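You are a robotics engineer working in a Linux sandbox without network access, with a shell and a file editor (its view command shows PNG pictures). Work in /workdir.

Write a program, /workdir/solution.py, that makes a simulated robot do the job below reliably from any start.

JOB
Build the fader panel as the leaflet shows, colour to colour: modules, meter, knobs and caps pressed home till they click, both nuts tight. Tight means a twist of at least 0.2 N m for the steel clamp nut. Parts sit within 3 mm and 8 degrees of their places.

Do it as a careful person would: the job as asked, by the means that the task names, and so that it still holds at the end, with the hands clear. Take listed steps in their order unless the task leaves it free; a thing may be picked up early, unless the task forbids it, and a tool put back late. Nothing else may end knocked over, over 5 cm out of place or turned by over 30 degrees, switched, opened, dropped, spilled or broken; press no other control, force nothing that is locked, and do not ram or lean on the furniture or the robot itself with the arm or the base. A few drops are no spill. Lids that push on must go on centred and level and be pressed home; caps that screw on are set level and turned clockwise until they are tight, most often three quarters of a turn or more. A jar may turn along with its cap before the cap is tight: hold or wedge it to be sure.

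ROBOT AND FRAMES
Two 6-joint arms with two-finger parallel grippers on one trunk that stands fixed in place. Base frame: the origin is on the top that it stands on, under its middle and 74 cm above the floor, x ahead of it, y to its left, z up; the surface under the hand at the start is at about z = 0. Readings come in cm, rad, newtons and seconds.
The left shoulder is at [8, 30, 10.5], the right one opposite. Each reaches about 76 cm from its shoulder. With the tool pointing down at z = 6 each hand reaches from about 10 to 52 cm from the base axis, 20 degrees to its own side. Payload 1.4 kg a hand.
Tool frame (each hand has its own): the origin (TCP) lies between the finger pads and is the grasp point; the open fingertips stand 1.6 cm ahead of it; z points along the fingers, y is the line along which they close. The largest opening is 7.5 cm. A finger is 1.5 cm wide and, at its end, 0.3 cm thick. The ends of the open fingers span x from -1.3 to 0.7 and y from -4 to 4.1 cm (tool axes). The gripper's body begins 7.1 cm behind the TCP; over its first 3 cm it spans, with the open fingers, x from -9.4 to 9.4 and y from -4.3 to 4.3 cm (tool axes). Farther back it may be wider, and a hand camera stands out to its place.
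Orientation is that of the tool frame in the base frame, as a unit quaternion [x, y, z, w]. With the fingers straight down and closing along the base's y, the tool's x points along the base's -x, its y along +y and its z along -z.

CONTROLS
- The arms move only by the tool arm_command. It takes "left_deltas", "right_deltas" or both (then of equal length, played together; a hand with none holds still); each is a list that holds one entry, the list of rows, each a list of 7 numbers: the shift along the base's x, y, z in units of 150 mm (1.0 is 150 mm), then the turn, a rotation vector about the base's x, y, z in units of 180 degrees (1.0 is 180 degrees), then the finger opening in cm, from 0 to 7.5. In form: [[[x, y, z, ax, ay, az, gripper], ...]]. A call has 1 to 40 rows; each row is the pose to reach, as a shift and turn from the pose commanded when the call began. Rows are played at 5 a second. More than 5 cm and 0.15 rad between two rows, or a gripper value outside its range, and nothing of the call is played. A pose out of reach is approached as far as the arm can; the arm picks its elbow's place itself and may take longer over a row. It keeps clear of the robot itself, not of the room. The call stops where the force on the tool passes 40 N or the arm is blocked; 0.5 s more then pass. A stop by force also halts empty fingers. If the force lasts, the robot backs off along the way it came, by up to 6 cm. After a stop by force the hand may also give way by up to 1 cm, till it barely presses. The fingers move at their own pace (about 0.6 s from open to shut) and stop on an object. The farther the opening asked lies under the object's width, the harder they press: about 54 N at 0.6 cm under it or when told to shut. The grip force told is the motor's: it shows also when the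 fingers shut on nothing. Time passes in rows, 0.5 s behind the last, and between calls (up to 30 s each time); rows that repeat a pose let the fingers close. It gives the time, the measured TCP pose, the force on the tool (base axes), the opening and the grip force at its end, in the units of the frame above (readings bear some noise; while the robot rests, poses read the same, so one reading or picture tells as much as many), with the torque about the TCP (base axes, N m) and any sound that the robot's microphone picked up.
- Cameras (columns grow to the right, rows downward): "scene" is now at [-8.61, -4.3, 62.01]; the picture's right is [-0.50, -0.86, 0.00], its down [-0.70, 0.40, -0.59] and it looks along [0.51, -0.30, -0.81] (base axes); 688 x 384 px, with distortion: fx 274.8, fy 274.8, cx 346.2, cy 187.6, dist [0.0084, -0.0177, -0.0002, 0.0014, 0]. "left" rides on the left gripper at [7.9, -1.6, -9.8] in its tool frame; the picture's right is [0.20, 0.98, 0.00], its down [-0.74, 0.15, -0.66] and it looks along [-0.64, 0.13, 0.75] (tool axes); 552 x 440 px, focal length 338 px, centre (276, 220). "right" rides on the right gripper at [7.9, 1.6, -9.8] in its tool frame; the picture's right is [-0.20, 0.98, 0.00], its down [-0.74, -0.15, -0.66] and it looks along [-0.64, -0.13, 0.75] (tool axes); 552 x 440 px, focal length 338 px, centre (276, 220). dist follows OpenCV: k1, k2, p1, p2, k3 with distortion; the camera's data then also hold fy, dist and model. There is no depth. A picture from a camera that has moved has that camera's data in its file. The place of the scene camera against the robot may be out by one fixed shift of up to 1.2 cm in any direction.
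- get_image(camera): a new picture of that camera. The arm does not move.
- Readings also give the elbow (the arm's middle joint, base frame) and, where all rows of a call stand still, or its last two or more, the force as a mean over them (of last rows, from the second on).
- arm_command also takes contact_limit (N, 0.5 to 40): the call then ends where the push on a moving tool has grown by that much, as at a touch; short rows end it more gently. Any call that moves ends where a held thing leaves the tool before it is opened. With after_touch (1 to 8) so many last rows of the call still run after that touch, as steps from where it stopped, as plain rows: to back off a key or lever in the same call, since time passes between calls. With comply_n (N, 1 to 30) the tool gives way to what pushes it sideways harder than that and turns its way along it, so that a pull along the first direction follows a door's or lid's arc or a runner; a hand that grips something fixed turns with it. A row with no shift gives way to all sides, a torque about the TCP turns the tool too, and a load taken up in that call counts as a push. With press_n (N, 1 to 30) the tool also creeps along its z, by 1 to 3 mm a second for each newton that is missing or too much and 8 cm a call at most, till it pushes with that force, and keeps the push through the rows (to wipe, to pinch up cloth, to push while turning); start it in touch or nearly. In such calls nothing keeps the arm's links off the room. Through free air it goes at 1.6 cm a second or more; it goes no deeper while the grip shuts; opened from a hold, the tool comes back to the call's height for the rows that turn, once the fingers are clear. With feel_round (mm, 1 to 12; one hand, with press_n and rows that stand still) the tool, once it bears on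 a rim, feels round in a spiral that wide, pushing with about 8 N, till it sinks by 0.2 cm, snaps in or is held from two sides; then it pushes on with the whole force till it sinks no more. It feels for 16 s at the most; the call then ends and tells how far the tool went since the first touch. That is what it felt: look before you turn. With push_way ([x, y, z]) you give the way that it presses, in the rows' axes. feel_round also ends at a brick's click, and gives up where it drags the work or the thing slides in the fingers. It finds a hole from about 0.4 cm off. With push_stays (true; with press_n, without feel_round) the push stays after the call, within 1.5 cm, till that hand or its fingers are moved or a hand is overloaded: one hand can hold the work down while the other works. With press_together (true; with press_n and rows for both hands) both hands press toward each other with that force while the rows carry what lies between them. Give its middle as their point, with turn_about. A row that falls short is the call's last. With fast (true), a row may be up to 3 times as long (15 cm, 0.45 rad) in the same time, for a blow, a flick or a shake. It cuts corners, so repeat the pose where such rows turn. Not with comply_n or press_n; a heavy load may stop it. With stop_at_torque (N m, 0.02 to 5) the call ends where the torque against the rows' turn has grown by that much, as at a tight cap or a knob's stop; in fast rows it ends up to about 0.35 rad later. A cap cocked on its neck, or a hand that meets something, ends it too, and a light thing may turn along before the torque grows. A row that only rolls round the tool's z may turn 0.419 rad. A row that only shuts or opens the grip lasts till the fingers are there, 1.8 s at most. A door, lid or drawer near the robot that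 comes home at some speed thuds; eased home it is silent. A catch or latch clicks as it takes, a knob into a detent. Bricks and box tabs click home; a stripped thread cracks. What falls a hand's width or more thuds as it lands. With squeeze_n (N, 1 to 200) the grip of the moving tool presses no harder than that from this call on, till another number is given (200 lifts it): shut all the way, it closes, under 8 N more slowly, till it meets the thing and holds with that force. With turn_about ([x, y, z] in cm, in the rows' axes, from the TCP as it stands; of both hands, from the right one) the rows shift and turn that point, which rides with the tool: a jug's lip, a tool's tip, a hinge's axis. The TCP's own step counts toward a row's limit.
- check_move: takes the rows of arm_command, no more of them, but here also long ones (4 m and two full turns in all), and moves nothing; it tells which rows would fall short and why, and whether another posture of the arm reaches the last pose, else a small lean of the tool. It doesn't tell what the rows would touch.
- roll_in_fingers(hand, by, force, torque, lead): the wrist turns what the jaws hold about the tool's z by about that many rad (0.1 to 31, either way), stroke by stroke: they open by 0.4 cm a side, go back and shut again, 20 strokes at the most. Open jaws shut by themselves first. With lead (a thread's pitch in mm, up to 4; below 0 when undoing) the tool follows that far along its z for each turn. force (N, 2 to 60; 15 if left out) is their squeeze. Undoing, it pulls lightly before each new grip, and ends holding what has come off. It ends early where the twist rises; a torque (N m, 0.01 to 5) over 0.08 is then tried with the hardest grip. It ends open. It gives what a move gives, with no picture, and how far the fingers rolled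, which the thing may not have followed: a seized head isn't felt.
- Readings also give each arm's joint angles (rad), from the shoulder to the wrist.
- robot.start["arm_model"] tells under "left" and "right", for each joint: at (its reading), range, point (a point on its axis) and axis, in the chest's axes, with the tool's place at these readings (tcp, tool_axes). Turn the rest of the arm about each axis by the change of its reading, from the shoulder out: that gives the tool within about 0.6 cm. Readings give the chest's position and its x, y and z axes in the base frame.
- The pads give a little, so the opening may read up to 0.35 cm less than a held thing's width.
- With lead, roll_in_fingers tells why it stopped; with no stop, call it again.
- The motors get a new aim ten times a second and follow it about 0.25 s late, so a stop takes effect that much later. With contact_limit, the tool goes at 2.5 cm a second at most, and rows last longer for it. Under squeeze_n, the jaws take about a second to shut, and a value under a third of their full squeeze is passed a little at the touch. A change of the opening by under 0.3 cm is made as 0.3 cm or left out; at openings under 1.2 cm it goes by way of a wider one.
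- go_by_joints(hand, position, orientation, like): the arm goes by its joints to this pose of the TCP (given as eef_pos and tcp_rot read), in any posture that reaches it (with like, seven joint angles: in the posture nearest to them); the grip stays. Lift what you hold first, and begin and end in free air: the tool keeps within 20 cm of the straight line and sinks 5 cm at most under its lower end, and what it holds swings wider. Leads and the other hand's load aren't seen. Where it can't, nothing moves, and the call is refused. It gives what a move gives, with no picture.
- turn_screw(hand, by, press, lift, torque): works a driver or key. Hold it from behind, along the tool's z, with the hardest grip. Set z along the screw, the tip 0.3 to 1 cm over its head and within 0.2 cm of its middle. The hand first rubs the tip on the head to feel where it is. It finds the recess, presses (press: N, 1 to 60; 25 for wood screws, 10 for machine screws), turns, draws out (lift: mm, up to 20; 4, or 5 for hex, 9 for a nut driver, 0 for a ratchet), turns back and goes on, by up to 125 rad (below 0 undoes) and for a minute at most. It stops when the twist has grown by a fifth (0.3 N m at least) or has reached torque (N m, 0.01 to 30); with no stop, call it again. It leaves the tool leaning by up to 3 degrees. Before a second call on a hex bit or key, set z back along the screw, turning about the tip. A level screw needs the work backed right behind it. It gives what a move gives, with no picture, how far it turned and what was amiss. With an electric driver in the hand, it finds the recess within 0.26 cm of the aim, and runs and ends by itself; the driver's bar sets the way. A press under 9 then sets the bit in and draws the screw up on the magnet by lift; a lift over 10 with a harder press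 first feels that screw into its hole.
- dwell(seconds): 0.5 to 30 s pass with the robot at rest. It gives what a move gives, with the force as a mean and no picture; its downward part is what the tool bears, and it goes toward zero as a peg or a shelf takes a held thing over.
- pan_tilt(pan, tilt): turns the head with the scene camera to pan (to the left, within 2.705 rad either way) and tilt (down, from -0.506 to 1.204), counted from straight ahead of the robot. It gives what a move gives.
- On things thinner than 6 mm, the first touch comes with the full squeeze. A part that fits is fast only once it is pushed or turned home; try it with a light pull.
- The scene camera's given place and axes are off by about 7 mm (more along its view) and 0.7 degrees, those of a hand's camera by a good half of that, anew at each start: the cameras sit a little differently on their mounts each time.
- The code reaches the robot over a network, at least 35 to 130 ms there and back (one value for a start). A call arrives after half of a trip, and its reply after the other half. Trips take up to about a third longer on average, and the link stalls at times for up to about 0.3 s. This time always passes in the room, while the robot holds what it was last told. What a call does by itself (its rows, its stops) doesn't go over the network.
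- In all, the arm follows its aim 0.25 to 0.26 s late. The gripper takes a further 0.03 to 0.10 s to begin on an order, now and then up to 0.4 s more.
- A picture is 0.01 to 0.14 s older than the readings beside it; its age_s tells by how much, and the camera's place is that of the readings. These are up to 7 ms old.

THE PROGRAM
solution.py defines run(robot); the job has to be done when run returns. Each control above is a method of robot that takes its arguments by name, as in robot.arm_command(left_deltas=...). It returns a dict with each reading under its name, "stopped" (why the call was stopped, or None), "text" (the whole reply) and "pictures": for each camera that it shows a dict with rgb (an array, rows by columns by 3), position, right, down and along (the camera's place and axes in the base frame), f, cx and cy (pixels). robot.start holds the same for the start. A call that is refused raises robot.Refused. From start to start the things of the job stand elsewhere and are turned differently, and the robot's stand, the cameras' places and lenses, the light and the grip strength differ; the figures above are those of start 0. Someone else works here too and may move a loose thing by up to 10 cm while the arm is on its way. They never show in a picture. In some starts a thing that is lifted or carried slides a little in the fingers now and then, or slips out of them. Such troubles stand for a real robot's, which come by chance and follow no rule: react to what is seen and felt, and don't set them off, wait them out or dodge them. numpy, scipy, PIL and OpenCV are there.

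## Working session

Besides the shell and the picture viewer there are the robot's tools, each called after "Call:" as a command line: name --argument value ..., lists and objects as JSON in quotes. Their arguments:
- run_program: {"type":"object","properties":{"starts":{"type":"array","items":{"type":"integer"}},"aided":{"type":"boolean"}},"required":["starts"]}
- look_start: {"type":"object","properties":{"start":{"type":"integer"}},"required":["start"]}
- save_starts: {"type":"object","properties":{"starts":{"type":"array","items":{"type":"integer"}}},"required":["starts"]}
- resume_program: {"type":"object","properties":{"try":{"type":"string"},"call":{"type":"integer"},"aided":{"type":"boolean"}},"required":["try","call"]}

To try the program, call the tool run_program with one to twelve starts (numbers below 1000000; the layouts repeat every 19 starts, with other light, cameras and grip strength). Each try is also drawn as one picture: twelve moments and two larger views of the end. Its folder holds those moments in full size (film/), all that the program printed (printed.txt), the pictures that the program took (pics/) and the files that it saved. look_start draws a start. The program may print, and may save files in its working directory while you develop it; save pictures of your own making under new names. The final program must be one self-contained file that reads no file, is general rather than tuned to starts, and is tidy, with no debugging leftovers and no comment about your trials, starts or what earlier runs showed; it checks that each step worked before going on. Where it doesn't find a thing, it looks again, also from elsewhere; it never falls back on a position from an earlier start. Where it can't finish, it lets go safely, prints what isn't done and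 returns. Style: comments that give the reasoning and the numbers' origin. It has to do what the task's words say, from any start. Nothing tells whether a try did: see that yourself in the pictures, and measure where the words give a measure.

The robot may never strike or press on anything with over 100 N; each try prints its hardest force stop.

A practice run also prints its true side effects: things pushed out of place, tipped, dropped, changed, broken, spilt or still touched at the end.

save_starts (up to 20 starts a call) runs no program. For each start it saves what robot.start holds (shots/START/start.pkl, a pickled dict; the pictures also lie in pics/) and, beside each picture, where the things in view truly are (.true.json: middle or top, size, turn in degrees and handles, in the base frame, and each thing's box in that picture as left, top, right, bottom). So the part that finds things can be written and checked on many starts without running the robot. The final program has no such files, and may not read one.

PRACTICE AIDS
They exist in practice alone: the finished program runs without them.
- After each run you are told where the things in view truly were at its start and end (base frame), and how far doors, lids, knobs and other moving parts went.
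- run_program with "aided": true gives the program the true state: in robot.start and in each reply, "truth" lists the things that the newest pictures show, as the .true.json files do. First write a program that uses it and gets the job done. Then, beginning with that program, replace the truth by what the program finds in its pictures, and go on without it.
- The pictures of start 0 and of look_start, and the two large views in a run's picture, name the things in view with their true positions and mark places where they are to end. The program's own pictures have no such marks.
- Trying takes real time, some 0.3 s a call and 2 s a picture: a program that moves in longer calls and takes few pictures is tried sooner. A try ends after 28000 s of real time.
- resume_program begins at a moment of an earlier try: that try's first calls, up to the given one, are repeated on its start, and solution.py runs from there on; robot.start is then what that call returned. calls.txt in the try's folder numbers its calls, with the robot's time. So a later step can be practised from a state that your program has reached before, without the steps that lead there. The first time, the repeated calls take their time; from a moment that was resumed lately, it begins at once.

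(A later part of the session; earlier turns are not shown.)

```bash
cd /workdir && cat src/f_find.py
```

```text
from e_space import *

# ---------------------------------------------------------------------------
# Finding the parts in pictures.
# ---------------------------------------------------------------------------

# Hue as (log R/G, log B/G) less that of the grey table, measured on the parts.
HUES = {"red": (0.93, -0.05), "yellow": (0.21, -1.09), "green": (-0.61, -0.43), "blue": (-0.39, 0.55)}
BOARD_HUE = np.array([-0.17, 0.22])
# The share of each hue that other things have too: the board's wooden edge and its blue top.
DULL = {"red": 0.15, "yellow": 0.3, "green": 0.1, "blue": 0.4}
BLOCKS = 1.8  # the bar is laid out on two little blocks, which are fixed to the board behind the console
TOPS = (PANEL + 0.88, MODULE_SEAT + 4.05)  # of the bar when it is home, and of the labels and the meter
LEVELS = (0.0, MAT, BLOCKS, DECK, PANEL) + TOPS  # on which things come to lie


class Thing:
    """A part and where it is. doubt (about 0 to 1) tells how badly pictures and model agreed."""

    def __init__(self, kind, colour, T, flat=True):
        self.kind, self.colour, self.pose, self.flat = kind, colour, T, flat
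        self.level = min(LEVELS, key=lambda z: abs(z - apply(T, kind.corners)[:, 2].min()))
        self.shape = kind.shapes[colour]
        self.doubt, self.seated = 0.0, False
        self.views = []

    def __str__(self):
        return f"{self.colour} {self.kind.name}" if self.colour else self.kind.name

    @property
    def middle(self):
        return apply(self.pose, self.kind.middle)

    @property
    def solids(self):
        return [solid.moved(self.pose) for solid in self.shape.solids]

    def copy(self):
        other = Thing(self.kind, self.colour, self.pose, self.flat)
        other.level = self.level
        return other

    def rested(self):
        """The pose without the little tilt and lift that a fit leaves."""
        up, T = self.pose[2, :3], self.pose
        if self.flat and (self.kind.small or self.upright):
            exact = np.eye(3)[np.argmax(np.abs(up))] * np.sign(up)
            if self.kind.turns == 24 and abs(up[2]) < 0.7:
                exact = unit(up * (1, 1, 0))
            R = T[:3, :3] @ rotation(np.cross(exact, up))
            T = pose(self.middle - R @ self.kind.middle, R)
        lift = apply(T, self.kind.corners)[:, 2].min() - self.level
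        return shifted(T, -lift * EZ) if self.kind.small or abs(lift) < 0.35 else T

    @property
    def upright(self):
        return self.pose[2, 2] > 0.9

    def parallax(self, *views):
        """The angle between two views of it, or 0 unless both are from near by."""
        sights = [view.camera[:3, 3] - self.middle for view in views]
        return angle_between(*sights) * (np.linalg.norm(sights, axis=1).max() < 28)

    @property
    def sure(self):
        """Which way a small part lies or leans shows only when it is seen from two sides."""
        if not self.kind.small or self.upright and self.flat and self.doubt < 0.25:
            return True
        return any(self.parallax(a, b) > 0.7 for a, b in itertools.combinations(self.views, 2))


def chroma(rgb):
    logs = np.log(rgb + 4)
    return logs[..., ::2] - logs[..., 1:2]


def tint(picture, colour, window=np.s_[:, :]):
    """For each pixel, from 0 for the background to 1 for the colour of a part."""
    hue = np.array(HUES[colour], np.float32)
    c = (chroma(picture.soft[window]) - picture.cast.astype(np.float32)) / (hue @ hue)
    along, across = c @ hue, np.abs(c @ (hue[::-1] * np.float32((1, -1))))
    return np.clip((np.minimum(along, 3 * (along - 2 * across)) - DULL[colour]) / (0.85 - DULL[colour]), 0, 1)


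def blobs(mask, least, most=np.inf):
    """(centre, area, outline) in pixels of the mask's patches, their holes filled."""
    found = []
    for contour in cv2.findContours(mask.astype(np.uint8), cv2.RETR_CCOMP, cv2.CHAIN_APPROX_SIMPLE)[0]:
        area = -cv2.contourArea(contour, oriented=True)
        if area >= 0 and least <= area + 2 * np.sqrt(area) + 1 <= most:
            hull = cv2.convexHull(contour)
            m = cv2.moments(hull)
            centre = np.array([m["m10"], m["m01"]]) / m["m00"] if m["m00"] else hull[:, 0].mean(axis=0)
            found.append((centre, area + 2 * np.sqrt(area) + 1, hull[:, 0].astype(float)))
    return found


def spots(picture, sign, least, most):
    """Middles of compact patches of least to most cm2, lighter (sign 1) or darker than all round them."""
    grey, found = picture.soft.mean(axis=2), []
    for level in np.geomspace(max(8, grey.min()), grey.max(), 18)[1:-1]:
        for centre, area, hull in blobs(sign * grey > sign * level, 3 + 25 * least, 1000 * most):
            size = area * (np.linalg.norm(picture.on_level(centre, 2) - picture.camera[:3, 3]) / picture.focal[0]) ** 2
            if least < size < most and np.ptp(hull, axis=0).max() < 2.2 * np.sqrt(area):
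                found.append(centre)
    # A true spot stands out at more than one level.
    kept = []
    for centre in found:
        near = [c for c in found if np.abs(c - centre).max() < 3]
        if len(near) > 1 and not any(np.abs(c - centre).max() < 4 for c in kept):
            kept.append(np.mean(near, axis=0))
    return kept


def traces(picture, shape, poses):
    """For each of many poses: where the shape's edges appear, their direction as edge_field has it, their weight."""
    some = np.flatnonzero(shape.face1.any(axis=1))
    some = some[np.unique(np.linspace(0, len(some) - 1, 150).astype(int))]
    T = inverse(picture.camera) @ poses
    R = T[:, :3, :3].transpose(0, 2, 1)
    point = shape.point[some] @ R + T[:, None, :3, 3]
    first, second, side = ((v[some] @ R * unit(point)).sum(2) for v in (shape.face1, shape.face2, shape.side))
    seen = np.clip(np.minimum(first, second) / -0.4, 0, 1) * (side <= 0)
    uv = picture.project(point)
    u, v = np.moveaxis(unit(picture.project(point + 0.01 * shape.along[some] @ R) - uv), 2, 0)
    return uv, np.dstack([v * v - u * u, -2 * u * v]), seen * picture.inside(uv) * shape.weight[some]


def agreement(picture, shape, poses, field=None, toll=0.2):
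    """A quick, rough measure of how well each pose puts the shape on edges. Each point in view costs toll."""
    uv, direction, weight = traces(picture, shape, poses)
    found = picture.sample(uv, picture.edge_field if field is None else field)
    return (weight * ((found * direction).sum(2) - toll)).sum(1)


def tumbled(picture, pixel, kind, colour):
    """The pose of a big part that has come to lie anyhow, its mark at a pixel: a random search that narrows down."""
    random, count = np.random.default_rng(0), 5000
    R = Rotation.from_euler("ZYX", random.uniform(-1, 1, (count, 3)) * (np.pi, 0.45, 1.7)).as_matrix()
    marks = picture.on_level(pixel, R[:, 2] @ kind.mark - (R[:, 2] @ kind.corners.T).min(axis=1)
                             + random.uniform(0, PANEL + 0.2, count))
    levers = np.linalg.norm(np.cross((kind.corners - kind.mark)[:, None], np.eye(3)), axis=2).max(axis=0)
    sight = marks.mean(axis=0) - picture.camera[:3, 3]
    scale = np.linalg.norm(sight) / picture.focal[0]
    for blur in np.geomspace(8, 0.6, 9):
        poses = pose(marks - R @ kind.mark, R)
        field = cv2.GaussianBlur(picture.edge_field, (0, 0), blur) * np.sqrt(1 + blur / 2)
        astray = np.maximum(np.linalg.norm(picture.pixel(marks) - pixel, axis=1) * scale - 0.7, 0)
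        score = agreement(picture, kind.shapes[colour], poses, field, 0.1) - 10 * astray
        best = np.repeat(np.argsort(-score)[:int(10 + 5 * blur)], 20)
        # Each change moves the edges by about as much as they are blurred.
        change = random.normal(size=(len(best), 7)) * blur * scale
        change[::20] = 0
        R = R[best] @ rotation(change[:, :3] / levers)
        marks = marks[best] + 0.5 * change[:, 3:6] + change[:, 6:] * sight / levers.max()
    return poses[best[0]]


# A nut's axis in 500 directions, which are about 9 degrees apart, and the height of its middle with each.
LEANS = Rotation.from_euler("ZY", np.c_[2.4 * np.arange(500), np.arccos(np.linspace(1, -1, 500))]).as_matrix()
LEAN_HEIGHTS = LEANS[:, 2] @ NUT.middle - (LEANS[:, 2] @ NUT.corners.T).min(axis=1)
NUT_OUTLINE = nut_outline()


def lean_scores(picture, middles, reach):
    """For each of the LEANS: how well a nut can agree within reach of its given middle, and where that then is."""
    uv, direction, weight = traces(picture, NUT_OUTLINE, pose(middles - LEANS @ NUT.middle, LEANS))
    direction, shifts = direction * weight[..., None], np.zeros((len(LEANS), 2))
    scale = np.linalg.norm(middles[0] - picture.camera[:3, 3]) / picture.focal[0]
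    for step, n in ((0.13, int(reach / 0.13)), (0.045, 1)):
        grid = np.array([g for g in itertools.product(range(-n, n + 1), repeat=2) if np.hypot(*g) < n + 0.5])
        grid = grid * step / scale
        scores = np.array([np.einsum("ijk,ijk->i", picture.sample(uv + (shifts + g)[:, None], picture.edge_field),
                                     direction) for g in grid])
        shifts += grid[scores.argmax(axis=0)]
    return scores.max(axis=0) - 0.1 * weight.sum(1), picture.on_level(picture.pixel(middles) + shifts, middles[:, 2])


def clutter(picture, solids):
    """Middles of the patches outside these solids in which edges run in all directions, as round a small thing."""
    free, back = np.ones(picture.rgb.shape[:2], np.uint8), inverse(picture.camera)
    for solid in picture.blockers + [solid.moved(back) for solid in solids]:
        if solid.corners[:, 2].max() > 2:
            cv2.fillConvexPoly(free, cv2.convexHull(picture.project(solid.corners).astype(np.int32)), 0)
    field = picture.edge_field * cv2.erode(free, np.ones((11, 11)))[..., None]
    size = picture.focal[0] / picture.camera[2, 3]
    busy = (cv2.GaussianBlur(np.linalg.norm(field, axis=2), (0, 0), size)
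            - np.linalg.norm(cv2.GaussianBlur(field, (0, 0), size), axis=2))
    # Nuts give 0.2 to 0.45, the bare board under 0.1.
    rows, columns = np.nonzero((busy == cv2.dilate(busy, np.ones((int(4 * size),) * 2))) & (busy > 0.18))
    return np.c_[columns, rows][np.argsort(busy[rows, columns])].astype(float)


def painted(picture, coats):
    """1 where one of these coats of paint, each given by its corners, may appear."""
    mask = np.zeros(picture.rgb.shape[:2], np.uint8)
    margin = 0.25 * np.array(list(itertools.product((-1, 1), repeat=3)))
    for corners in coats:
        local = apply(inverse(picture.camera), (corners[:, None] + margin).reshape(-1, 3))
        if local[:, 2].min() > 2:
            cv2.fillConvexPoly(mask, cv2.convexHull(picture.project(local).astype(np.int32)), 1)
    return mask


def misfit(picture, thing, coats, screens):
    """The area (cm2) in which the picture's colour belies a thing's pose.

    coats are what else is known to have that colour, and screens may hide some of the thing.
    """
    T = thing.pose
    centre = apply(T, thing.kind.mark)
    scale = apply(inverse(picture.camera), centre)[2] / picture.focal[0]
    low = np.maximum(picture.pixel(centre) - 1.9 / scale, 0).astype(int)
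    high = np.maximum(picture.pixel(centre) + 1.9 / scale, low + 2).astype(int)
    window = np.s_[low[1]:high[1], low[0]:high[0]]
    seen, light = tint(picture, thing.colour, window), picture.soft[window].max(axis=2)
    if seen.size == 0 or seen.max() < 0.5:
        return 3.0
    eye = apply(inverse(T), picture.camera[:3, 3])[2]
    canvas = np.zeros((3 * seen.shape[0], 3 * seen.shape[1]), np.uint8)
    for corners, coat in sorted(thing.shape.paint, key=lambda coat: -abs(coat[0][:, 2].mean() - eye)):
        hull = cv2.convexHull(np.rint((picture.pixel(apply(T, corners)) - low) * 48 + 16).astype(np.int32))
        cv2.fillConvexPoly(canvas, hull, 255 * (coat == thing.colour), cv2.LINE_8, 4)
    drawn = cv2.GaussianBlur(cv2.resize(canvas, seen.shape[::-1], interpolation=cv2.INTER_AREA) / 255, (0, 0), 1.1)
    extra = np.maximum(seen - drawn - 0.3, 0) * (1 - painted(picture, coats)[window])
    # A face in shadow may lose its colour, and blur spreads the white of a mark.
    lit = np.clip(light / np.percentile(light[seen >= 0.5], 85), 0.3, 1) ** 2
    lacking = lit * np.maximum(drawn - cv2.dilate(seen, None) - 0.2, 0)
    pixels = np.argwhere(lacking > 0.05)
    points = apply(inverse(picture.camera), picture.on_level(pixels[:, ::-1] + low, centre[2]))
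    lacking[tuple(pixels[hidden(points, screens, 0.1)].T)] = 0
    return float((extra + lacking).sum() * scale ** 2 / 0.7)


def patches(picture, colour, coats):
    """Blobs of a colour, less the known coats of it."""
    mask = (tint(picture, colour) > 0.5) * (1 - painted(picture, coats))
    # The white line across a fader cap must not cut its blob in two.
    size = 2 * int(0.17 * picture.focal[0] / picture.camera[2, 3]) + 5
    mask = cv2.morphologyEx(cv2.morphologyEx(mask, cv2.MORPH_OPEN, np.ones((2, 2))), cv2.MORPH_CLOSE,
                            cv2.getStructuringElement(cv2.MORPH_ELLIPSE, (size, size)))
    return blobs(mask, 15)


def find_console(picture):
    """The console's pose from a picture of the scene camera, or None. Any blob may be one of its colour tabs."""
    picture.cast = np.median(chroma(picture.soft[picture.height // 3::4, ::4]), axis=(0, 1))
    turns, guesses = turned(np.eye(3), 120), []
    for colour in COLOURS:
        for centre, _, _ in blobs(tint(picture, colour) > 0.4, 12, 400):
            poses = pose(picture.on_level(centre, DECK) - turns @ (-9.4, BAY_Y[colour], DECK), turns)
            score = agreement(picture, CONSOLE, poses)
            guesses.append((score.max(), poses[np.argmax(score)]))
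    back, fits = inverse(picture.camera), []
    for _, T in sorted(guesses, key=lambda guess: -guess[0])[:6]:
        fits.append(Fit(picture, CONSOLE, back @ T, spread(back @ T, 0.7, np.array([0.7, 0.7, 2.5]) * DEG)))
    best = max(fits, key=lambda fit: fit.support * (fit.count > 100), default=None)
    if best is None or best.support < 0.4:
        return None
    T = picture.camera @ best.T
    return flat_pose(*picture.on_level(picture.pixel(apply(T, DECK * EZ)), DECK)[:2], 0, yaw_of(T))


def find_leaflet(picture, console):
    """The y bounds, in the console's frame, of all places of the leaflet that the picture allows."""
    middles = np.arange(-15, 9, 0.25)
    score = agreement(picture, leaflet_shape(), console @ pose(np.outer(middles, EY)))
    likely = middles[score > score.max() - 1]
    return likely.min() - 22.3, likely.max() + 22.3


class Bench:
    """The table with all that is known to be on it."""

    GRID = np.array([(x, y, 0) for x in np.arange(-35.5, 29, 2.5) for y in np.arange(-70, 64, 2.5)], float)
    AROUND = np.array([(0, 0, 0), EX, EY, -EX, -EY])
    TUMBLED = Rotation.random(700, random_state=0).as_matrix()

    def __init__(self, console, leaflet):
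        self.console, self.leaflet, self.room = console, leaflet, room_solids(console, leaflet)
        self.frame = CONSOLE.moved(console)
        self.things, self.leads, self.casts = [], [], {}
< truncated lines 283-391 >
...merate((0.22, 0.3, 0)):
            for kind in kinds:
                steps = 48 if kind.small else 180
                groups = ([turned(np.eye(3), 1 if kind.turns == 24 else steps)],
                          [rotation(OVER)[None]] if kind is NUT else [turned(R, steps) for R in kind.rests[1:]],
                          [self.TUMBLED] * (kind in CAPS))[stage]
                poses = [T for turns in groups for T in self.guesses(picture, pixel, kind, colour, turns, 1 + (stage > 0))]
                if stage == 2 and not kind.small and self.misses(kind, colour):
                    poses = [tumbled(picture, pixel, kind, colour)]
                for T in poses:
                    thing = Thing(kind, colour, T, flat=stage < 2)
                    if self.judge(picture, thing, screens, 0.2, (5 if kind.small else 2) * DEG):
                        found.append(thing)
            found.sort(key=lambda t: t.doubt)
            if found and found[0].doubt < enough:
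                break
        return found

    def guesses(self, picture, pixel, kind, colour, turns, count):
        """The best few poses with one of these rotations, on each surface that may be meant."""
        marks = turns @ kind.mark
        if kind is NUT:
            # Its mark is that end of its hole which faces the camera.
            marks[turns[:, :, 2] @ (picture.on_level(pixel, 0) - picture.camera[:3, 3]) > 0] = 0
        heights = marks[:, 2] - (kind.corners @ turns[:, 2].T).min(axis=0)
        for level in [BLOCKS] * (kind is BAR) + self.levels(picture, pixel, heights.mean()):
            # A blob's middle is not quite the mark, least of all beside a label of its own colour.
            rings = (0.3, 0.6, 0.9) if kind in CAPS and level >= DECK else (0.3,)
            jitter = np.concatenate([np.zeros((1, 3))] + [r * turned(np.eye(3), round(20 * r))[:, 0] for r in rings])
            jitter = jitter if len(turns) < 100 else jitter[:1 + 6 * (len(rings) > 1)]
            origins = picture.on_level(pixel, level + heights) - marks
            poses = pose(origins + jitter[:, None], turns).reshape(-1, 4, 4)
            score = agreement(picture, kind.shapes[colour], poses)
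            if kind.small:
                score[self.clearance(poses[:, :3] @ (*kind.middle, 1)) < 0.3] = -np.inf
            for _ in range(count):
                if score.max() > -np.inf:
                    best = poses[np.argmax(score)]
                    score[poses[:, :3, 2] @ best[:3, 2] > 0.8] = -np.inf
                    yield best

    # -- Keeping track --------------------------------------------------------

    def all_of(self, kind, colour=None):
        return sorted((t for t in self.things if t.kind is kind and t.colour == colour), key=lambda t: t.doubt)

    def misses(self, kind, colour):
        return self.missed is not None and self.missed[:2] == (kind, colour)

    def forget(self, thing):
        self.things.remove(thing)
        self.last_seen[thing.kind, thing.colour] = thing.middle

    def loose(self):
        return [thing for thing in self.things if not thing.seated]

    def clear_view(self, picture, points, but=None, far=48):
        """Whether points on the table are near and in plain sight."""
        return (np.linalg.norm(points[0] - picture.camera[:3, 3]) < far
                and picture.shows(points, self.room[1:] + self.solids(but)).all())

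    def notice(self, picture):
        """Brings what is known up to date with a picture."""
        self.balance(picture)
        self.leads = [lead for lead in self.leads
                      if not self.clear_view(picture, lead[0] + 0.5 * EZ + 1.5 * self.AROUND, far=25)]
        for thing in [t for t in self.loose() if t.kind not in CAPS]:
            self.check(picture, thing)
        if self.missed:
            self.seek_at_home(picture, *self.missed)
        for colour in COLOURS:
            if not self.all_of(MODULE, colour):
                labels = [centre for centre, _, _ in patches(picture, colour, self.coats(colour))]
                self.seek(picture, labels, MODULE, colour)
        if not self.all_of(METER):
            self.seek(picture, spots(picture, 1, 8, 35), METER)
        enough = self.all_of(BAR) and sum(nut.doubt < 0.25 for nut in self.all_of(NUT)) >= 2
        dots = [] if enough and not self.missed else spots(picture, -1, 0.08, 0.6)
        if not self.all_of(BAR):
            self.seek(picture, dots, BAR)
        for colour in COLOURS:
            self.notice_caps(picture, colour)
        self.seek(picture, dots, NUT)
        if self.misses(NUT, None):
            # Seen edge-on, a nut has no mark.
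            points = [picture.on_level(pixel, 1.5) for pixel in clutter(picture, self.solids() + self.blocks)]
            self.leads = [(point, NUT) for point in points if self.clear_view(picture, point[None])] + self.leads
        # Two things can't be in one place. A cap's colour is better proof than a nut's edges.
        kept = [thing for thing in self.things if thing.seated]
        for thing in sorted(self.loose(), key=lambda t: (t.kind.small, t.kind is NUT, picture not in t.views, t.doubt)):
            apart = 1.9 if thing.kind is NUT else 1.15
            if self.over(TABLE, thing.middle) and not any(
                    np.linalg.norm(thing.middle - t.middle) < apart
                    or min(s.clearance(thing.middle) for s in t.solids) < 0 for t in kept):
                kept.append(thing)
        self.things, self.leads = kept, [lead for lead in self.leads if self.over(TABLE, lead[0])]

    def check(self, picture, thing):
        """Follows a known thing, or forgets it if the picture shows that it is gone."""
        core = apply(thing.pose, (thing.kind.middle + thing.kind.mark) / 2)
        distance = np.linalg.norm(core - picture.camera[:3, 3])
        if distance > 42 or not picture.inside(picture.pixel(core), -60):
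            return
        trial = thing.copy()
        if not self.judge(picture, trial, self.screens(picture, thing), 0.35, (8 if thing.kind.small else 1.5) * DEG):
            return
        trial.views = [picture]
        if thing.kind is NUT and not self.plain_nut(picture, trial, thing):
            if distance > 30 or not picture.shows(thing.middle + 0.9 * self.AROUND).all():
                return
            trial = self.weigh_nut(picture, picture.pixel(thing.middle), thing)
        if trial and trial.doubt < (0.4 if trial.flat else 0.55):
            thing.__dict__.update(trial.__dict__)
        elif ((thing.kind.small or trial.doubt > thing.kind.limit + 0.1)
              and self.clear_view(picture, core[None] + EZ, thing)):
            self.forget(thing)

    def seek(self, picture, pixels, kind, colour=None):
        """Adds the things of a kind whose mark is at one of the pixels."""
        for pixel in pixels:
            point = picture.on_level(pixel, kind.mark[2])
            distance = np.linalg.norm(point - picture.camera[:3, 3])
            # A part that is missed may have fallen on top of others.
            if not (self.clear_view(picture, point[None] + 0.3 * EZ) or self.misses(kind, colour)
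                    and distance < 40 and picture.shows(point[None] + 0.3 * EZ, self.room[1:])[0]):
                continue
            if kind is NUT and any(np.linalg.norm(picture.pixel(nut.middle) - pixel) * distance < 1.3 * picture.focal[0]
                                   for nut in self.all_of(NUT) if nut.seated or picture in nut.views):
                continue
            thing = next(iter(self.identify(picture, pixel, [kind], colour, self.screens(picture))), None)
            if kind is NUT and not (thing and self.plain_nut(picture, thing)) and distance < 28:
                thing = self.weigh_nut(picture, pixel)
            if not thing or thing.doubt > kind.limit + 0.1:
                continue
            if thing.doubt > (kind.limit - 0.07 if distance < 28 else 0.3):
                self.leads += [(thing.middle, colour or kind)] * int(distance > 25)
                continue
            thing.views = [picture]
            self.things.append(thing)
            if kind is not NUT:
                # Its markings may have been taken for small parts before.
                self.things = [t for t in self.things if t.seated or not t.kind.small or not t.views
                               or t.views[0].shows(t.middle[None], thing.solids)[0]]
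                return

    def seek_at_home(self, picture, kind, colour, home):
        """A part that left the fingers over its place may stand there, at any height up to the brim."""
        found = []
        if np.linalg.norm(home[:3, 3] - picture.camera[:3, 3]) < 28:
            for level, way_up in itertools.product(np.arange(kind.seat, kind.brim + 0.3, 0.3),
                                                   [np.eye(4)] + [NUT_OVER] * (kind is NUT)):
                thing = Thing(kind, colour, home @ way_up, flat=False)
                thing.level, thing.views = level, [picture]
                thing.pose = shifted(thing.pose, (level - apply(thing.pose, kind.corners)[:, 2].min()) * EZ)
                if self.judge(picture, thing, self.screens(picture), 0.1, 2 * DEG) and thing.doubt < kind.limit:
                    found.append(thing)
        self.things += sorted(found, key=lambda t: t.doubt)[:1]

    def plain_nut(self, picture, nut, old=None):
        """Whether a nut that was fitted to the picture clearly lies on one of its ends. It also settles which:
        upside down, the outline fits nearly as well, but the hole is out of place."""
        def merit(thing):
            in_hole = np.linalg.norm(thing.shape.point[thing.fit.edges.index, :2], axis=1) < 0.35
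            return thing.fit.support + 0.5 * thing.fit.found[in_hole].sum() / max(in_hole.sum(), 1)

        if not nut.flat or abs(nut.pose[2, 2]) < 0.9:
            return False
        other = nut.copy()
        other.pose = nut.pose @ NUT_OVER
        if self.judge(picture, other, self.screens(picture, old)) and merit(other) > merit(nut) + 0.05:
            nut.pose, nut.doubt, nut.fit = other.pose, other.doubt, other.fit
        return nut.doubt < 0.25

    def weigh_nut(self, picture, pixel, old=None):
        """A nut that lies or leans in any way, by this picture and the earlier ones of it; None if there is none.

        The pixel shows its hole or, if it is known, about its middle.
        """
        views = [view for view in old.views if view is not picture and old.parallax(view, picture)] if old else []
        views = sorted(views, key=lambda view: -old.parallax(view, picture))[:3]
        facing = np.sign(LEANS[:, :, 2] @ (picture.camera[:3, 3] - picture.on_level(pixel, 0)))
        marks = LEANS[:, :, 2] * facing[:, None] * (0 if old else NUT.middle[2])
        found = []
        for level in set(self.levels(picture, pixel, 1.0) + ([old.level] if old else [])):
            middles = picture.on_level(pixel, level + LEAN_HEIGHTS + marks[:, 2]) - marks
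            here, middles = lean_scores(picture, middles, 0.9 if old else 0.3)
            score = np.mean([here] + [lean_scores(view, middles, 0.4)[0] for view in views], axis=0)
            # Edge-on, its two ends look alike, so what was known of its axis counts too.
            score += 0.5 * (LEANS[:, :, 2] @ old.pose[:3, 2] > 0.7) if old else 0
            for i in [0, len(LEANS) - 1, *np.argsort(-score)[:25]]:
                flat = not 0.09 < abs(LEANS[i, 2, 2]) < 0.99
                nut = Thing(NUT, None, pose(middles[i] - LEANS[i] @ NUT.middle, LEANS[i]), flat)
                nut.level, nut.views = level, [picture] + views
                merit = score[i] + 0.7 * flat - 4 * (self.absurdity(nut) if level <= MAT else 0.1)
                nut.doubt = max(0.26, 0.5 - merit / 60)
                found.append((merit, here[i], nut))
        merit, here, nut = max(found, key=lambda f: f[0], default=(0, 0, None))
        # Other things score up to 9, a nut 10 to 15 when an end is in view and 5 to 8 edge-on.
        return nut if (here > 4.5 and merit > 7 if old else merit > 9.2) else None

    def notice_caps(self, picture, colour):
        loose = [t for t in self.things if t.kind in CAPS and t.colour == colour and not t.seated]
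        for centre, area, outline in patches(picture, colour, self.coats(colour)):
            point = picture.on_level(centre, PANEL + 0.6)
            point = point if self.over(CONSOLE_TOP, point) else picture.on_level(centre, 1.5)
            scale = apply(inverse(picture.camera), point)[2] / picture.focal[0]
            old = next((t for t in loose if np.linalg.norm(picture.pixel(t.middle) - centre) * scale < 1.3), None)
            if old:
                loose.remove(old)
            if not 0.3 < area * scale ** 2 < 16 or not picture.shows(point[None], self.room[2:], 0.3)[0]:
                continue
            rim = picture.on_level(outline + 3 * unit(outline - centre), 2.5)
            # To tell what it is takes all of its outline; to follow it, most of that will do.
            whole = picture.shows(rim, self.room[2:]).mean() > (0.65 if old else 0.99) and scale * picture.focal[0] < 45
            if not (whole and self.weigh(picture, centre, colour, old)) and not old and scale * picture.focal[0] < 60:
                self.leads.append((point, colour))
        for thing in loose:
            if self.clear_view(picture, thing.middle + 0.7 * EZ + 0.8 * self.AROUND, thing, 40):
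                self.forget(thing)

    def weigh(self, picture, pixel, colour, old):
        """Decides what cap a blob is, by this picture and the earlier ones of it."""
        screens = self.screens(picture, old)
        found, views = [], [picture]
        if old:
            trial = old.copy()
            if self.judge(picture, trial, screens, 0.35):
                found = [trial]
                if np.linalg.norm(trial.middle - old.middle) < 1.0:
                    views += sorted(old.views, key=lambda view: -old.parallax(view, picture))[:2]
        if not (found and old.sure and found[0].doubt < 0.25):
            found = sorted(found + self.identify(picture, pixel, CAPS, colour, screens), key=lambda t: t.doubt)[:5]
            for thing in found:
                doubts, weights = [thing.doubt], [np.linalg.norm(thing.middle - picture.camera[:3, 3]) ** -2]
                for view in views[1:]:
                    trial = thing.copy()
                    doubts.append(min(0.8, trial.doubt) if self.judge(view, trial, self.screens(view, old)) else 0.5)
                    weights.append(np.linalg.norm(thing.middle - view.camera[:3, 3]) ** -2)
                thing.doubt = np.average(doubts, weights=weights)
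        best = min(found, key=lambda t: t.doubt, default=None)
        if best is None or best.doubt > best.kind.limit:
            return False
        if old:
            old.__dict__.update(best.__dict__)
        else:
            self.things.append(best)
        (old or best).views = views
        return True
```

```bash
cd /workdir && sed -n 278,395p src/f_find.py
```

```text
    def __init__(self, console, leaflet):
        self.console, self.leaflet, self.room = console, leaflet, room_solids(console, leaflet)
        self.frame = CONSOLE.moved(console)
        self.things, self.leads, self.casts = [], [], {}
        self.rebuild()
        self.blocks = [box_solid((14.5, y - 0.5, MAT), (18.7, y + 0.5, BLOCKS - 0.1)).moved(console) for y in (4, -8)]
        self.last_seen = {}
        self.missed = None  # (kind, colour, home) of the part that is being searched for
        cells = apply(console, self.GRID)
        cells[:, 2] = self.ground(cells) + 1
        self.cells = cells[np.all([s.clearance(cells) > 0.5 for s in self.room[2:] + self.frame.solids], axis=0)]

    def solids(self, but=None):
        return self.frame.solids + [s for t in self.things if t is not but for s in t.solids]

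    def seat(self, thing, T):
        """Notes that a thing is home, or with None that it isn't after all."""
        self.things = [t for t in self.things if t is not thing] + [thing] * (T is not None)
        thing.pose, thing.seated, thing.views = T, T is not None, []
        self.rebuild()

    def rebuild(self):
        """Gathers the console and the parts that are home: built in its own frame, standing in the base frame."""
        # A nut's height is what has to be measured, so it only counts as hiding things.
        shapes = [(t.kind, t.shape.moved(inverse(self.console) @ t.pose)) for t in self.things if t.seated]
        self.built = Shape.joined([CONSOLE] + [shape for kind, shape in shapes if kind is not NUT])
        self.built.solids += [solid for kind, shape in shapes if kind is NUT for solid in shape.solids]
        self.standing = [solid.moved(self.console) for solid in self.built.solids]

    def clearance(self, points):
        """Each point's distance from the console and what is home in it."""
        return np.min([solid.clearance(points) for solid in self.standing], axis=0)

    def coats(self, colour):
        """The corners of all that has this colour and is no loose cap."""
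        paint = self.frame.paint + [(apply(t.pose, corners), coat) for t in self.things
                                    if t.seated or t.kind is MODULE for corners, coat in t.shape.paint]
        return [corners for corners, coat in paint if coat == colour]

    def ground(self, points):
        """The height of table or board under points."""
        return MAT * self.over(BOARD, points)

    def over(self, bounds, points):
        return inside(bounds, apply(inverse(self.console), points))

    def levels(self, picture, pixel, height):
        """The surfaces on which a thing may lie if this pixel shows a point that far above it."""
        found = [z for z in (0.0, MAT) if z in self.ground(picture.on_level(pixel, z + height) + 0.8 * self.AROUND)]
        for z in (DECK, PANEL) + TOPS:
            point = picture.on_level(pixel, z + height)
            if self.over(CONSOLE_TOP, point) and (z not in TOPS or self.clearance(point - (height + 0.5) * EZ) < 0.4):
                found.append(z)
        return found

    def balance(self, picture):
        """Takes the picture's colour cast from the bare table and board."""
        points = apply(self.console, self.GRID)
        points[:, 2] = self.ground(points)
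        points = points[picture.shows(points + 0.3 * EZ, self.room[2:] + self.solids())]
        if len(points) > 12:
            hues = chroma(picture.sample(picture.pixel(points)[None])[0])
            self.casts[picture.name] = np.median(hues - np.outer(points[:, 2] / MAT, BOARD_HUE), axis=0)
        picture.cast = self.casts.get(picture.name, np.zeros(2))

    def screens(self, picture, but=None):
        """The known solids, in the camera's frame."""
        back = inverse(picture.camera)
        return [solid.moved(back) for solid in self.room[1:2] + self.solids(but)]

    def judge(self, picture, thing, screens, shift=0.3, twist=8 * DEG):
        """Fits a thing to a picture, which sets its pose and doubt; False if too little of it is in view."""
        back, sight = inverse(picture.camera), thing.middle - picture.camera[:3, 3]
        distance, tilt = np.linalg.norm(sight), (0.5 if thing.flat else 12) * DEG
        height = max(0.12 if thing.flat else 0.2, 0.006 * distance)
        covariance = spread(back @ pose(thing.middle), (shift, shift, height), (tilt, tilt, twist))
        fit = Fit(picture, thing.shape, back @ thing.rested(), covariance, screens)
        if fit.count < max(15, 0.35 * len(Edges(picture, thing.shape, fit.T, anywhere=True))):
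            return False
        thing.pose, thing.fit = thing.kind.plain(picture.camera @ fit.T), fit
        # Of two that fit alike, the more usual way of lying is to win.
        over = thing.kind is not NUT and thing.pose[2, 2] < -0.5
        rarity = 0.2 * thing.kind.small if not thing.flat else 0 if thing.upright else 0.18 if over else 0.06
        thing.doubt = 1 - fit.support + 0.01 * fit.strain ** 2 + rarity
        if thing.kind in CAPS:
            among = screens if thing.level >= DECK else []
            thing.doubt += misfit(picture, thing, self.coats(thing.colour), among) - 0.4 * (1 - fit.support)
        if distance > 22:
            # From afar, the level that it lies on tells more about its distance than its size does.
            sunk = thing.pose[2, 3] - thing.rested()[2, 3]
            thing.pose = shifted(thing.pose, -sight * sunk / min(sight[2], -0.3 * distance))
        if thing.kind.small and thing.level <= MAT:
            thing.doubt += min(0.3, 0.5 * self.absurdity(thing))
        thing.doubt += np.clip(-0.3 - self.clearance(apply(thing.pose, thing.kind.points)).min(), 0, 0.4)
        if thing.kind is BAR:
            shadow = apply(thing.pose, BAR.points) * (1, 1, 0) + 1.3 * EZ
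            borne = all(block.clearance(shadow).min() < 0.3 for block in self.blocks)
            thing.doubt += 0.15 * (borne != (thing.level == BLOCKS))
        return True

    def absurdity(self, thing):
        """By how much (cm), beyond the usual error, a small part is in the board or lacks its support."""
        board = self.room[1]
        if thing.level == MAT:
            beyond = board.clearance(thing.middle * (1, 1, 0))
            return max(0.0, beyond - 0.2) + 0.3 * (not thing.flat)
        gap_ = board.clearance(apply(thing.pose, thing.shape.point)).min()
        return max(0.0, -gap_ - 0.2) + max(0.0, gap_ - 0.4) * (not thing.flat)

    def identify(self, picture, pixel, kinds, colour, screens):
        """Things, the likeliest first, whose mark the pixel may show: upright, lying or leaning."""
        found = []
        for stage, enough in enumerate((0.22, 0.3, 0)):
            for kind in kinds:
                steps = 48 if kind.small else 180
                groups = ([turned(np.eye(3), 1 if kind.turns == 24 else steps)],
                          [rotation(OVER)[None]] if kind is NUT else [turned(R, steps) for R in kind.rests[1:]],
```

```bash
cd /workdir && cat src/c_models.py
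```

```text
from b_vision import *

# ---------------------------------------------------------------------------
# The things of the job. Sizes are triangulated from hand camera pictures.
# Each frame has its origin in the middle of the thing's underside, z up.
# ---------------------------------------------------------------------------

COLOURS = ("red", "yellow", "blue", "green")  # the bays, from left (+y) to right
MAT = 1.0  # top of the parts board over the table
DECK = 4.37  # top of the console over the table
BAY_FLOOR = 1.95
MODULE_SEAT = 2.055  # a module hangs by its face plate, just clear of the floor
BAY_Y = {colour: (1.5 - i) * 4.2 for i, colour in enumerate(COLOURS)}
PLATE = 2.68  # top of a module's face plate
POST_X = {"knob": 5.3, "fader cap": -2.59, "keycap": -6.72}
STUD_X, STUD_Y, STUD_TOP = 8.3, 9.7, 7.12
METER_X, METER_Y = -2.0, -13.3


def console_shape():
    """Origin on the table under the middle of the four bays; the studs are towards +x."""
    s = Shape(0.5)
    s.box(-10.19, 10.19, -17.19, 11.19, MAT, DECK)
    s.solids = [box_solid((x0, -17.19, MAT), (x1, 11.19, DECK)) for x0, x1 in ((-10.19, -7.57), (7.57, 10.19))]
    walls = [11.19]
    for colour, y in BAY_Y.items():
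        s.pocket(-7.57, 7.57, y - 1.87, y + 1.87, DECK)
        s.patch(-1.02, 5.02, y - 0.42, y + 0.42, BAY_FLOOR, "yellow", weight=0.5)
        s.patch(-9.97, -8.85, y - 1.71, y + 1.71, DECK, colour)
        walls += [y + 1.87, y - 1.87]
    walls.append(-17.19)
    s.solids += [box_solid((-10.19, a, MAT), (10.19, b, DECK)) for a, b in zip(walls[1::2], walls[::2])]
    s.pocket(METER_X - 3.37, METER_X + 3.37, METER_Y - 2.37, METER_Y + 2.37, DECK)
    for side in (1, -1):
        s.shaft(STUD_X, side * STUD_Y, DECK, STUD_TOP - 0.2, 0.295, weight=0.5)
    return s


def leaflet_shape():
    """The side edges of the leaflet, which is 42 cm wide and leans back by 25 degrees behind the board."""
    s, R = Shape(0.7), rotation(25 * DEG * EY)
    for side in (1, -1):
        foot = np.array([22.5, side * 21, 0])
        s.line(foot + 1.5 * R[:, 2], foot + 27 * R[:, 2], -R[:, 0], side * EY)
    return s


def module_shape(colour):
    s = Shape(0.4)
    s.box(-8.58, 8.58, -2.035, 2.035, PLATE - 0.31, PLATE, colour="light", edges="tb")
    s.box(-7.45, 7.45, -1.78, 1.78, 0, PLATE - 0.31, edges="sb", weight=0.5)
    s.box(0.65, 2.56, -1.27, 1.27, PLATE, 4.11, colour=colour)
    x = POST_X["fader cap"]
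    s.patch(x - 2.57, x + 2.57, -0.16, 0.16, PLATE, "dark")
    s.step = 0.25
    s.box(x - 0.7, x + 0.7, -0.405, 0.405, PLATE, 2.73, colour="dark", edges="tb")
    s.box(x - 0.375, x + 0.375, -0.145, 0.145, 2.73, 3.57, edges="t", weight=0.3)
    x = POST_X["keycap"]
    s.box(x - 0.712, x + 0.712, -0.712, 0.712, PLATE, 2.73, colour="dark", edges="tb")
    s.box(x - 0.241, x + 0.241, -0.241, 0.241, 2.73, 3.425, colour=colour, edges="ts")
    x = POST_X["knob"]
    s.ring(x, 0, 2.87, 0.56, weight=0.5)
    s.shaft(x, 0, 2.87, 3.7, 0.295, weight=0.3)
    return s


def meter_shape(colour=None):
    s = Shape(0.4)
    s.box(-3.6, 3.6, -2.58, 2.58, 1.91, 3.49, round_by=0.19)
    s.box(-3.26, 3.26, -2.26, 2.26, 0, 1.91, edges="sb")
    s.patch(-0.9, 2.89, -2.207, 2.207, 3.49, "light")
    s.step = 0.2
    s.disc(-2.1, 0, 3.49, 0.36, "light")
    return s


def bar_shape(colour=None):
    s = Shape(0.5)
    s.box(-1.0, 1.0, -10.79, 10.79, 0, 0.88)
    s.step = 0.2
    for side in (1, -1):
        s.disc(0, side * STUD_Y, 0.88, 0.34, "dark")
    return s


def gripper_solids(opening):
    """What the hand camera sees of fingers and gripper, in the tool's frame."""
    tip = [(0.78, -0.08, 1.45), (0.78, 0.3, 1.45), (-0.55, -0.08, 1.4), (-0.55, 0.3, 1.4)]
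    knee = [(0.78, 0.76, -1.38), (0.78, 0.05, -1.38), (-2.9, 0.05, -1.38), (-1, 0.76, -1.38)]
    base = [(0.78, 2.45, -5), (0.78, 2.45, -7), (0.78, 0.25, -7), (-7, 0.25, -6), (-7, 0.25, -7), (-3, 2.45, -7)]
    solids = [box_solid((-5, -7, -9), (0.85, 7, -6.4))]
    for side in (1, -1):
        solids += [Solid((np.array(part) + (0, opening / 2, 0)) * (1, side, 1)) for part in (tip + knee, knee + base)]
    return solids


def finger_shape(hand, opening):
    """The edges of the fingers that the hand camera sees clearly; it sits off to one side."""
    s = Shape(0.25)
    near = 1 if hand == "right" else -1
    for side in (1, -1):
        out = side * EY

        def edge(a, b, face1, face2):
            a, b = ((np.array(p) + (0, opening / 2, 0)) * (1, side, 1) for p in (a, b))
            s.line(a, b, unit(face1), unit(face2))

        edge((0.73, 0.277, 1.4), (0.73, 0.735, -1.38), EX, out + 0.2 * EZ - 0.4 * EX)
        edge((0.73, 0.735, -1.38), (0.73, 2.3, -5.09), EX, out + 0.5 * EZ - 0.4 * EX)
        if side != near or opening > 4:
            edge((-0.54, -0.056, 1.4), (-5.2, 0.23, -4), -out, EZ - EX)
            edge((0.73, -0.056, 1.4), (-0.54, -0.056, 1.4), -out, EZ)
        elif opening < 2.2:
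            edge((0.73, -0.056, 1.4), (0.73, 0.28, -5.2), EX, -out)
    return s


def knob_shape(colour):
    s = Shape(0.2)
    s.shaft(0, 0, 0.88, 1.55, 0.793, colour)
    s.shaft(0, 0, 0.02, 0.88, 0.79)
    s.ring(0, 0, 1.55, 0.793, outline=colour)
    s.ring(0, 0, 0.02, 0.79, up=-EZ)
    s.disc(0, 0, 0, 0.31, None, up=-EZ, weight=0.2)
    point, along, out = s.round_points(0, 0, 0.88, 0.793)
    s.add(point, along, out, out, EZ, crease=colour, weight=3)
    return s


def fader_shape(colour):
    s = Shape(0.2)
    s.box(-1.191, 1.191, -0.684, 0.684, 0.01, 1.28, colour=colour)
    s.patch(-0.1, 0.1, -0.656, 0.656, 1.32, "light")
    s.patch(-0.41, 0.41, -0.175, 0.175, 0, "dark", -EZ)
    return s


def key_shape(colour):
    s = Shape(0.2)
    s.box(-0.931, 0.931, -0.931, 0.931, 0.02, 1.065, colour=colour)
    s.patch(-0.559, 0.559, -0.559, 0.559, 1.115, "light")
    s.patch(-0.27, 0.27, -0.27, 0.27, 0, "dark", -EZ)
    return s


def nut_shape(colour=None):
    """A knurled head on a collar. Its faces mirror the room, but the chamfer is lighter than both."""
    s = Shape(0.22)
    s.shaft(0, 0, 0.36, 1.146, 1.27, weight=0.5)
    s.shaft(0, 0, 0, 0.36, 0.75, weight=0.3)
    s.solids.append(Solid(s.solids[0].corners * (0.95, 0.95, 1) + 0.154 * EZ))
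    for face, rim, up in ((1.3, 1.146, EZ), (0.36, 0.45, -EZ)):
        s.ring(0, 0, face, 1.22, up, weight=2, crease="dark", side=up)
        point, along, out = s.round_points(0, 0, rim, 1.255)
        s.add(point, along, out, out, -up, crease="dark", weight=2, side=up)
        # Seen from the other side, this end lies in the nut's shadow.
        s.ring(0, 0, face, 1.255, up, weight=0.5, side=-up)
    s.ring(0, 0, 0, 0.75, -EZ, weight=0.5, side=EZ)
    s.ring(0, 0, 0, 0.72, -EZ, weight=1.5, side=-EZ)
    s.disc(0, 0, 1.3, 0.318, None)
    s.disc(0, 0, 0, 0.318, None, up=-EZ)
    return s


def nut_outline():
    """What shows of a nut however it lies and whatever it mirrors: the knurls' stripes, its rims and its hole."""
    s = Shape(0.3)
    for z in (0.65, 1.0):
        point, along, out = s.round_points(0, 0, z, 1.26)
        s.add(point, EZ, out, out, along, weight=1.5)
    s.ring(0, 0, 1.27, 1.25, weight=1.5)
    s.ring(0, 0, 0.38, 1.25, -EZ, weight=1.5)
    s.ring(0, 0, 0, 0.74, -EZ, weight=0.8, side=-EZ)
    s.disc(0, 0, 1.3, 0.318, None)
    s.disc(0, 0, 0, 0.318, None, up=-EZ)
    return s


class Kind:
    """A sort of part.

    mark    its point that is easy to spot in a picture
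    turns   in how many ways, round its z, it is the same; round ones get 24
    rests   its other ways of lying on a level, as turns from upright
    grips   (middle, closing direction, width) for the fingers
    bite    how far past that middle the fingertips may go
    seat    its height over the table when it is home
    brim    the height at which it meets its recess or post
    foot    half the length and width of what has to fit there
    play    how far off that may be set down
    """

    def __init__(self, name, shape_of, mark, turns, rests, grips, bite, seat, brim, foot, play):
        self.name, self.mark, self.turns = name, np.array(mark, float), turns
        self.shapes = {colour: shape_of(colour) for colour in COLOURS + (None,)}
        self.corners = np.concatenate([s.corners for s in self.shapes[None].solids])
        self.middle = (self.corners.min(axis=0) + self.corners.max(axis=0)) / 2
        self.small = bool(np.ptp(self.corners, axis=0).max() < 3)
        self.limit = 0.55 if self.small else 0.4  # of the doubt with which it is still taken for found
        self.rests = [np.eye(3)] + [rotation(v) for v in rests]
        self.grips = [(np.array(p, float), axis, width) for p, axis, width in grips]
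        self.bite, self.seat, self.brim, self.play = bite, seat, brim, play
        self.feet = np.array([(x, y, 0) for x in (foot[0], -foot[0]) for y in (foot[1], -foot[1])], float)
        # Points all over it, for tests of clearance.
        points = np.r_[self.corners, self.shapes[None].point]
        self.points = points[np.unique(np.rint(points / 0.9), axis=0, return_index=True)[1]]
        self.spins = np.array([turn(2 * np.pi * k / turns * EZ) for k in range(turns)])

    def plain(self, T):
        """Of the like poses of a round part, the one with y level."""
        if self.turns < 24:
            return T
        z = T[:3, 2]
        y = unit(np.cross(EZ, z) if abs(z[2]) < 0.99 else np.cross(z, EX))
        R = np.c_[np.cross(y, z), y, z]
        return pose(apply(T, self.middle) - R @ self.middle, R)


def round_grips(z, width):
    return [((0, 0, z), rotation(k * np.pi / 12 * EZ) @ EY, width) for k in range(12)]


SIDE_X, SIDE_Y, OVER = np.pi / 2 * EX, np.pi / 2 * EY, np.pi * EY
PANEL = MODULE_SEAT + PLATE
MODULE = Kind("module", module_shape, (1.6, 0, 3.7), 1, [1.47 * EX, -1.47 * EX],
              [((1.6, 0, 3.45), EY, 2.55), ((1.6, 0, 3.45), EX, 1.92)],
              0.5, MODULE_SEAT, DECK, (7.45, 1.78), 0.1)
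METER = Kind("meter", meter_shape, (1.0, 0, 3.49), 1, [], [((0, 0, 2.7), EY, 5.16)],
             0.5, 2.52, DECK, (3.26, 2.26), 0.1)
BAR = Kind("clamp bar", bar_shape, (0, STUD_Y, 0.88), 2, [],
           [((0, y, 0.44), EX, 2.0) for y in (0, 1.5, -1.5)], 0.25, PANEL, STUD_TOP, (0, STUD_Y), 0.07)
NUT = Kind("nut", nut_shape, (0, 0, 1.3), 24, [SIDE_Y, OVER],
           round_grips(0.8, 2.52) + [((0, 0, 0.65), EZ, 1.3)], 0.9, PANEL + 0.88, STUD_TOP, (0, 0), 0.07)
KNOB = Kind("knob", knob_shape, (0, 0, 1.22), 24, [SIDE_Y, OVER],
            round_grips(0.83, 1.6) + [((0, 0, 0.83), EZ, 1.66)], 0.9, 4.98, 5.82, (0, 0), 0.06)
FADER = Kind("fader cap", fader_shape, (0, 0, 0.65), 2, [SIDE_X, SIDE_Y, OVER],
             [((0, 0, 0.65), axis, width) for axis, width in ((EY, 1.4), (EX, 2.4), (EZ, 1.3))],
             0.9, 4.92, 5.65, (0.6, 0.3), 0.08)
KEY = Kind("keycap", key_shape, (0, 0, 0.55), 4, [SIDE_Y, OVER],
           [((0, 0, 0.55), axis, width) for axis, width in ((EY, 1.9), (EX, 1.9), (EZ, 1.1))],
           0.9, 4.94, 5.5, (0.4, 0.4), 0.055)
CAPS = (KNOB, FADER, KEY)
NUT_OVER = pose(1.66 * EZ, rotation(OVER))  # turns a nut over and leaves its head where it is
CONSOLE = console_shape()

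# (kind, colour, x, y in the console's frame), step by step as the leaflet shows them.
STEPS = [[(MODULE, colour, 0, y) for colour, y in BAY_Y.items()],
         [(METER, None, METER_X, METER_Y)],
         [(BAR, None, STUD_X, 0)],
         [(NUT, None, STUD_X, y) for y in (STUD_Y, -STUD_Y)],
         *([(kind, colour, POST_X[kind.name], y) for colour, y in BAY_Y.items()] for kind in CAPS)]
```

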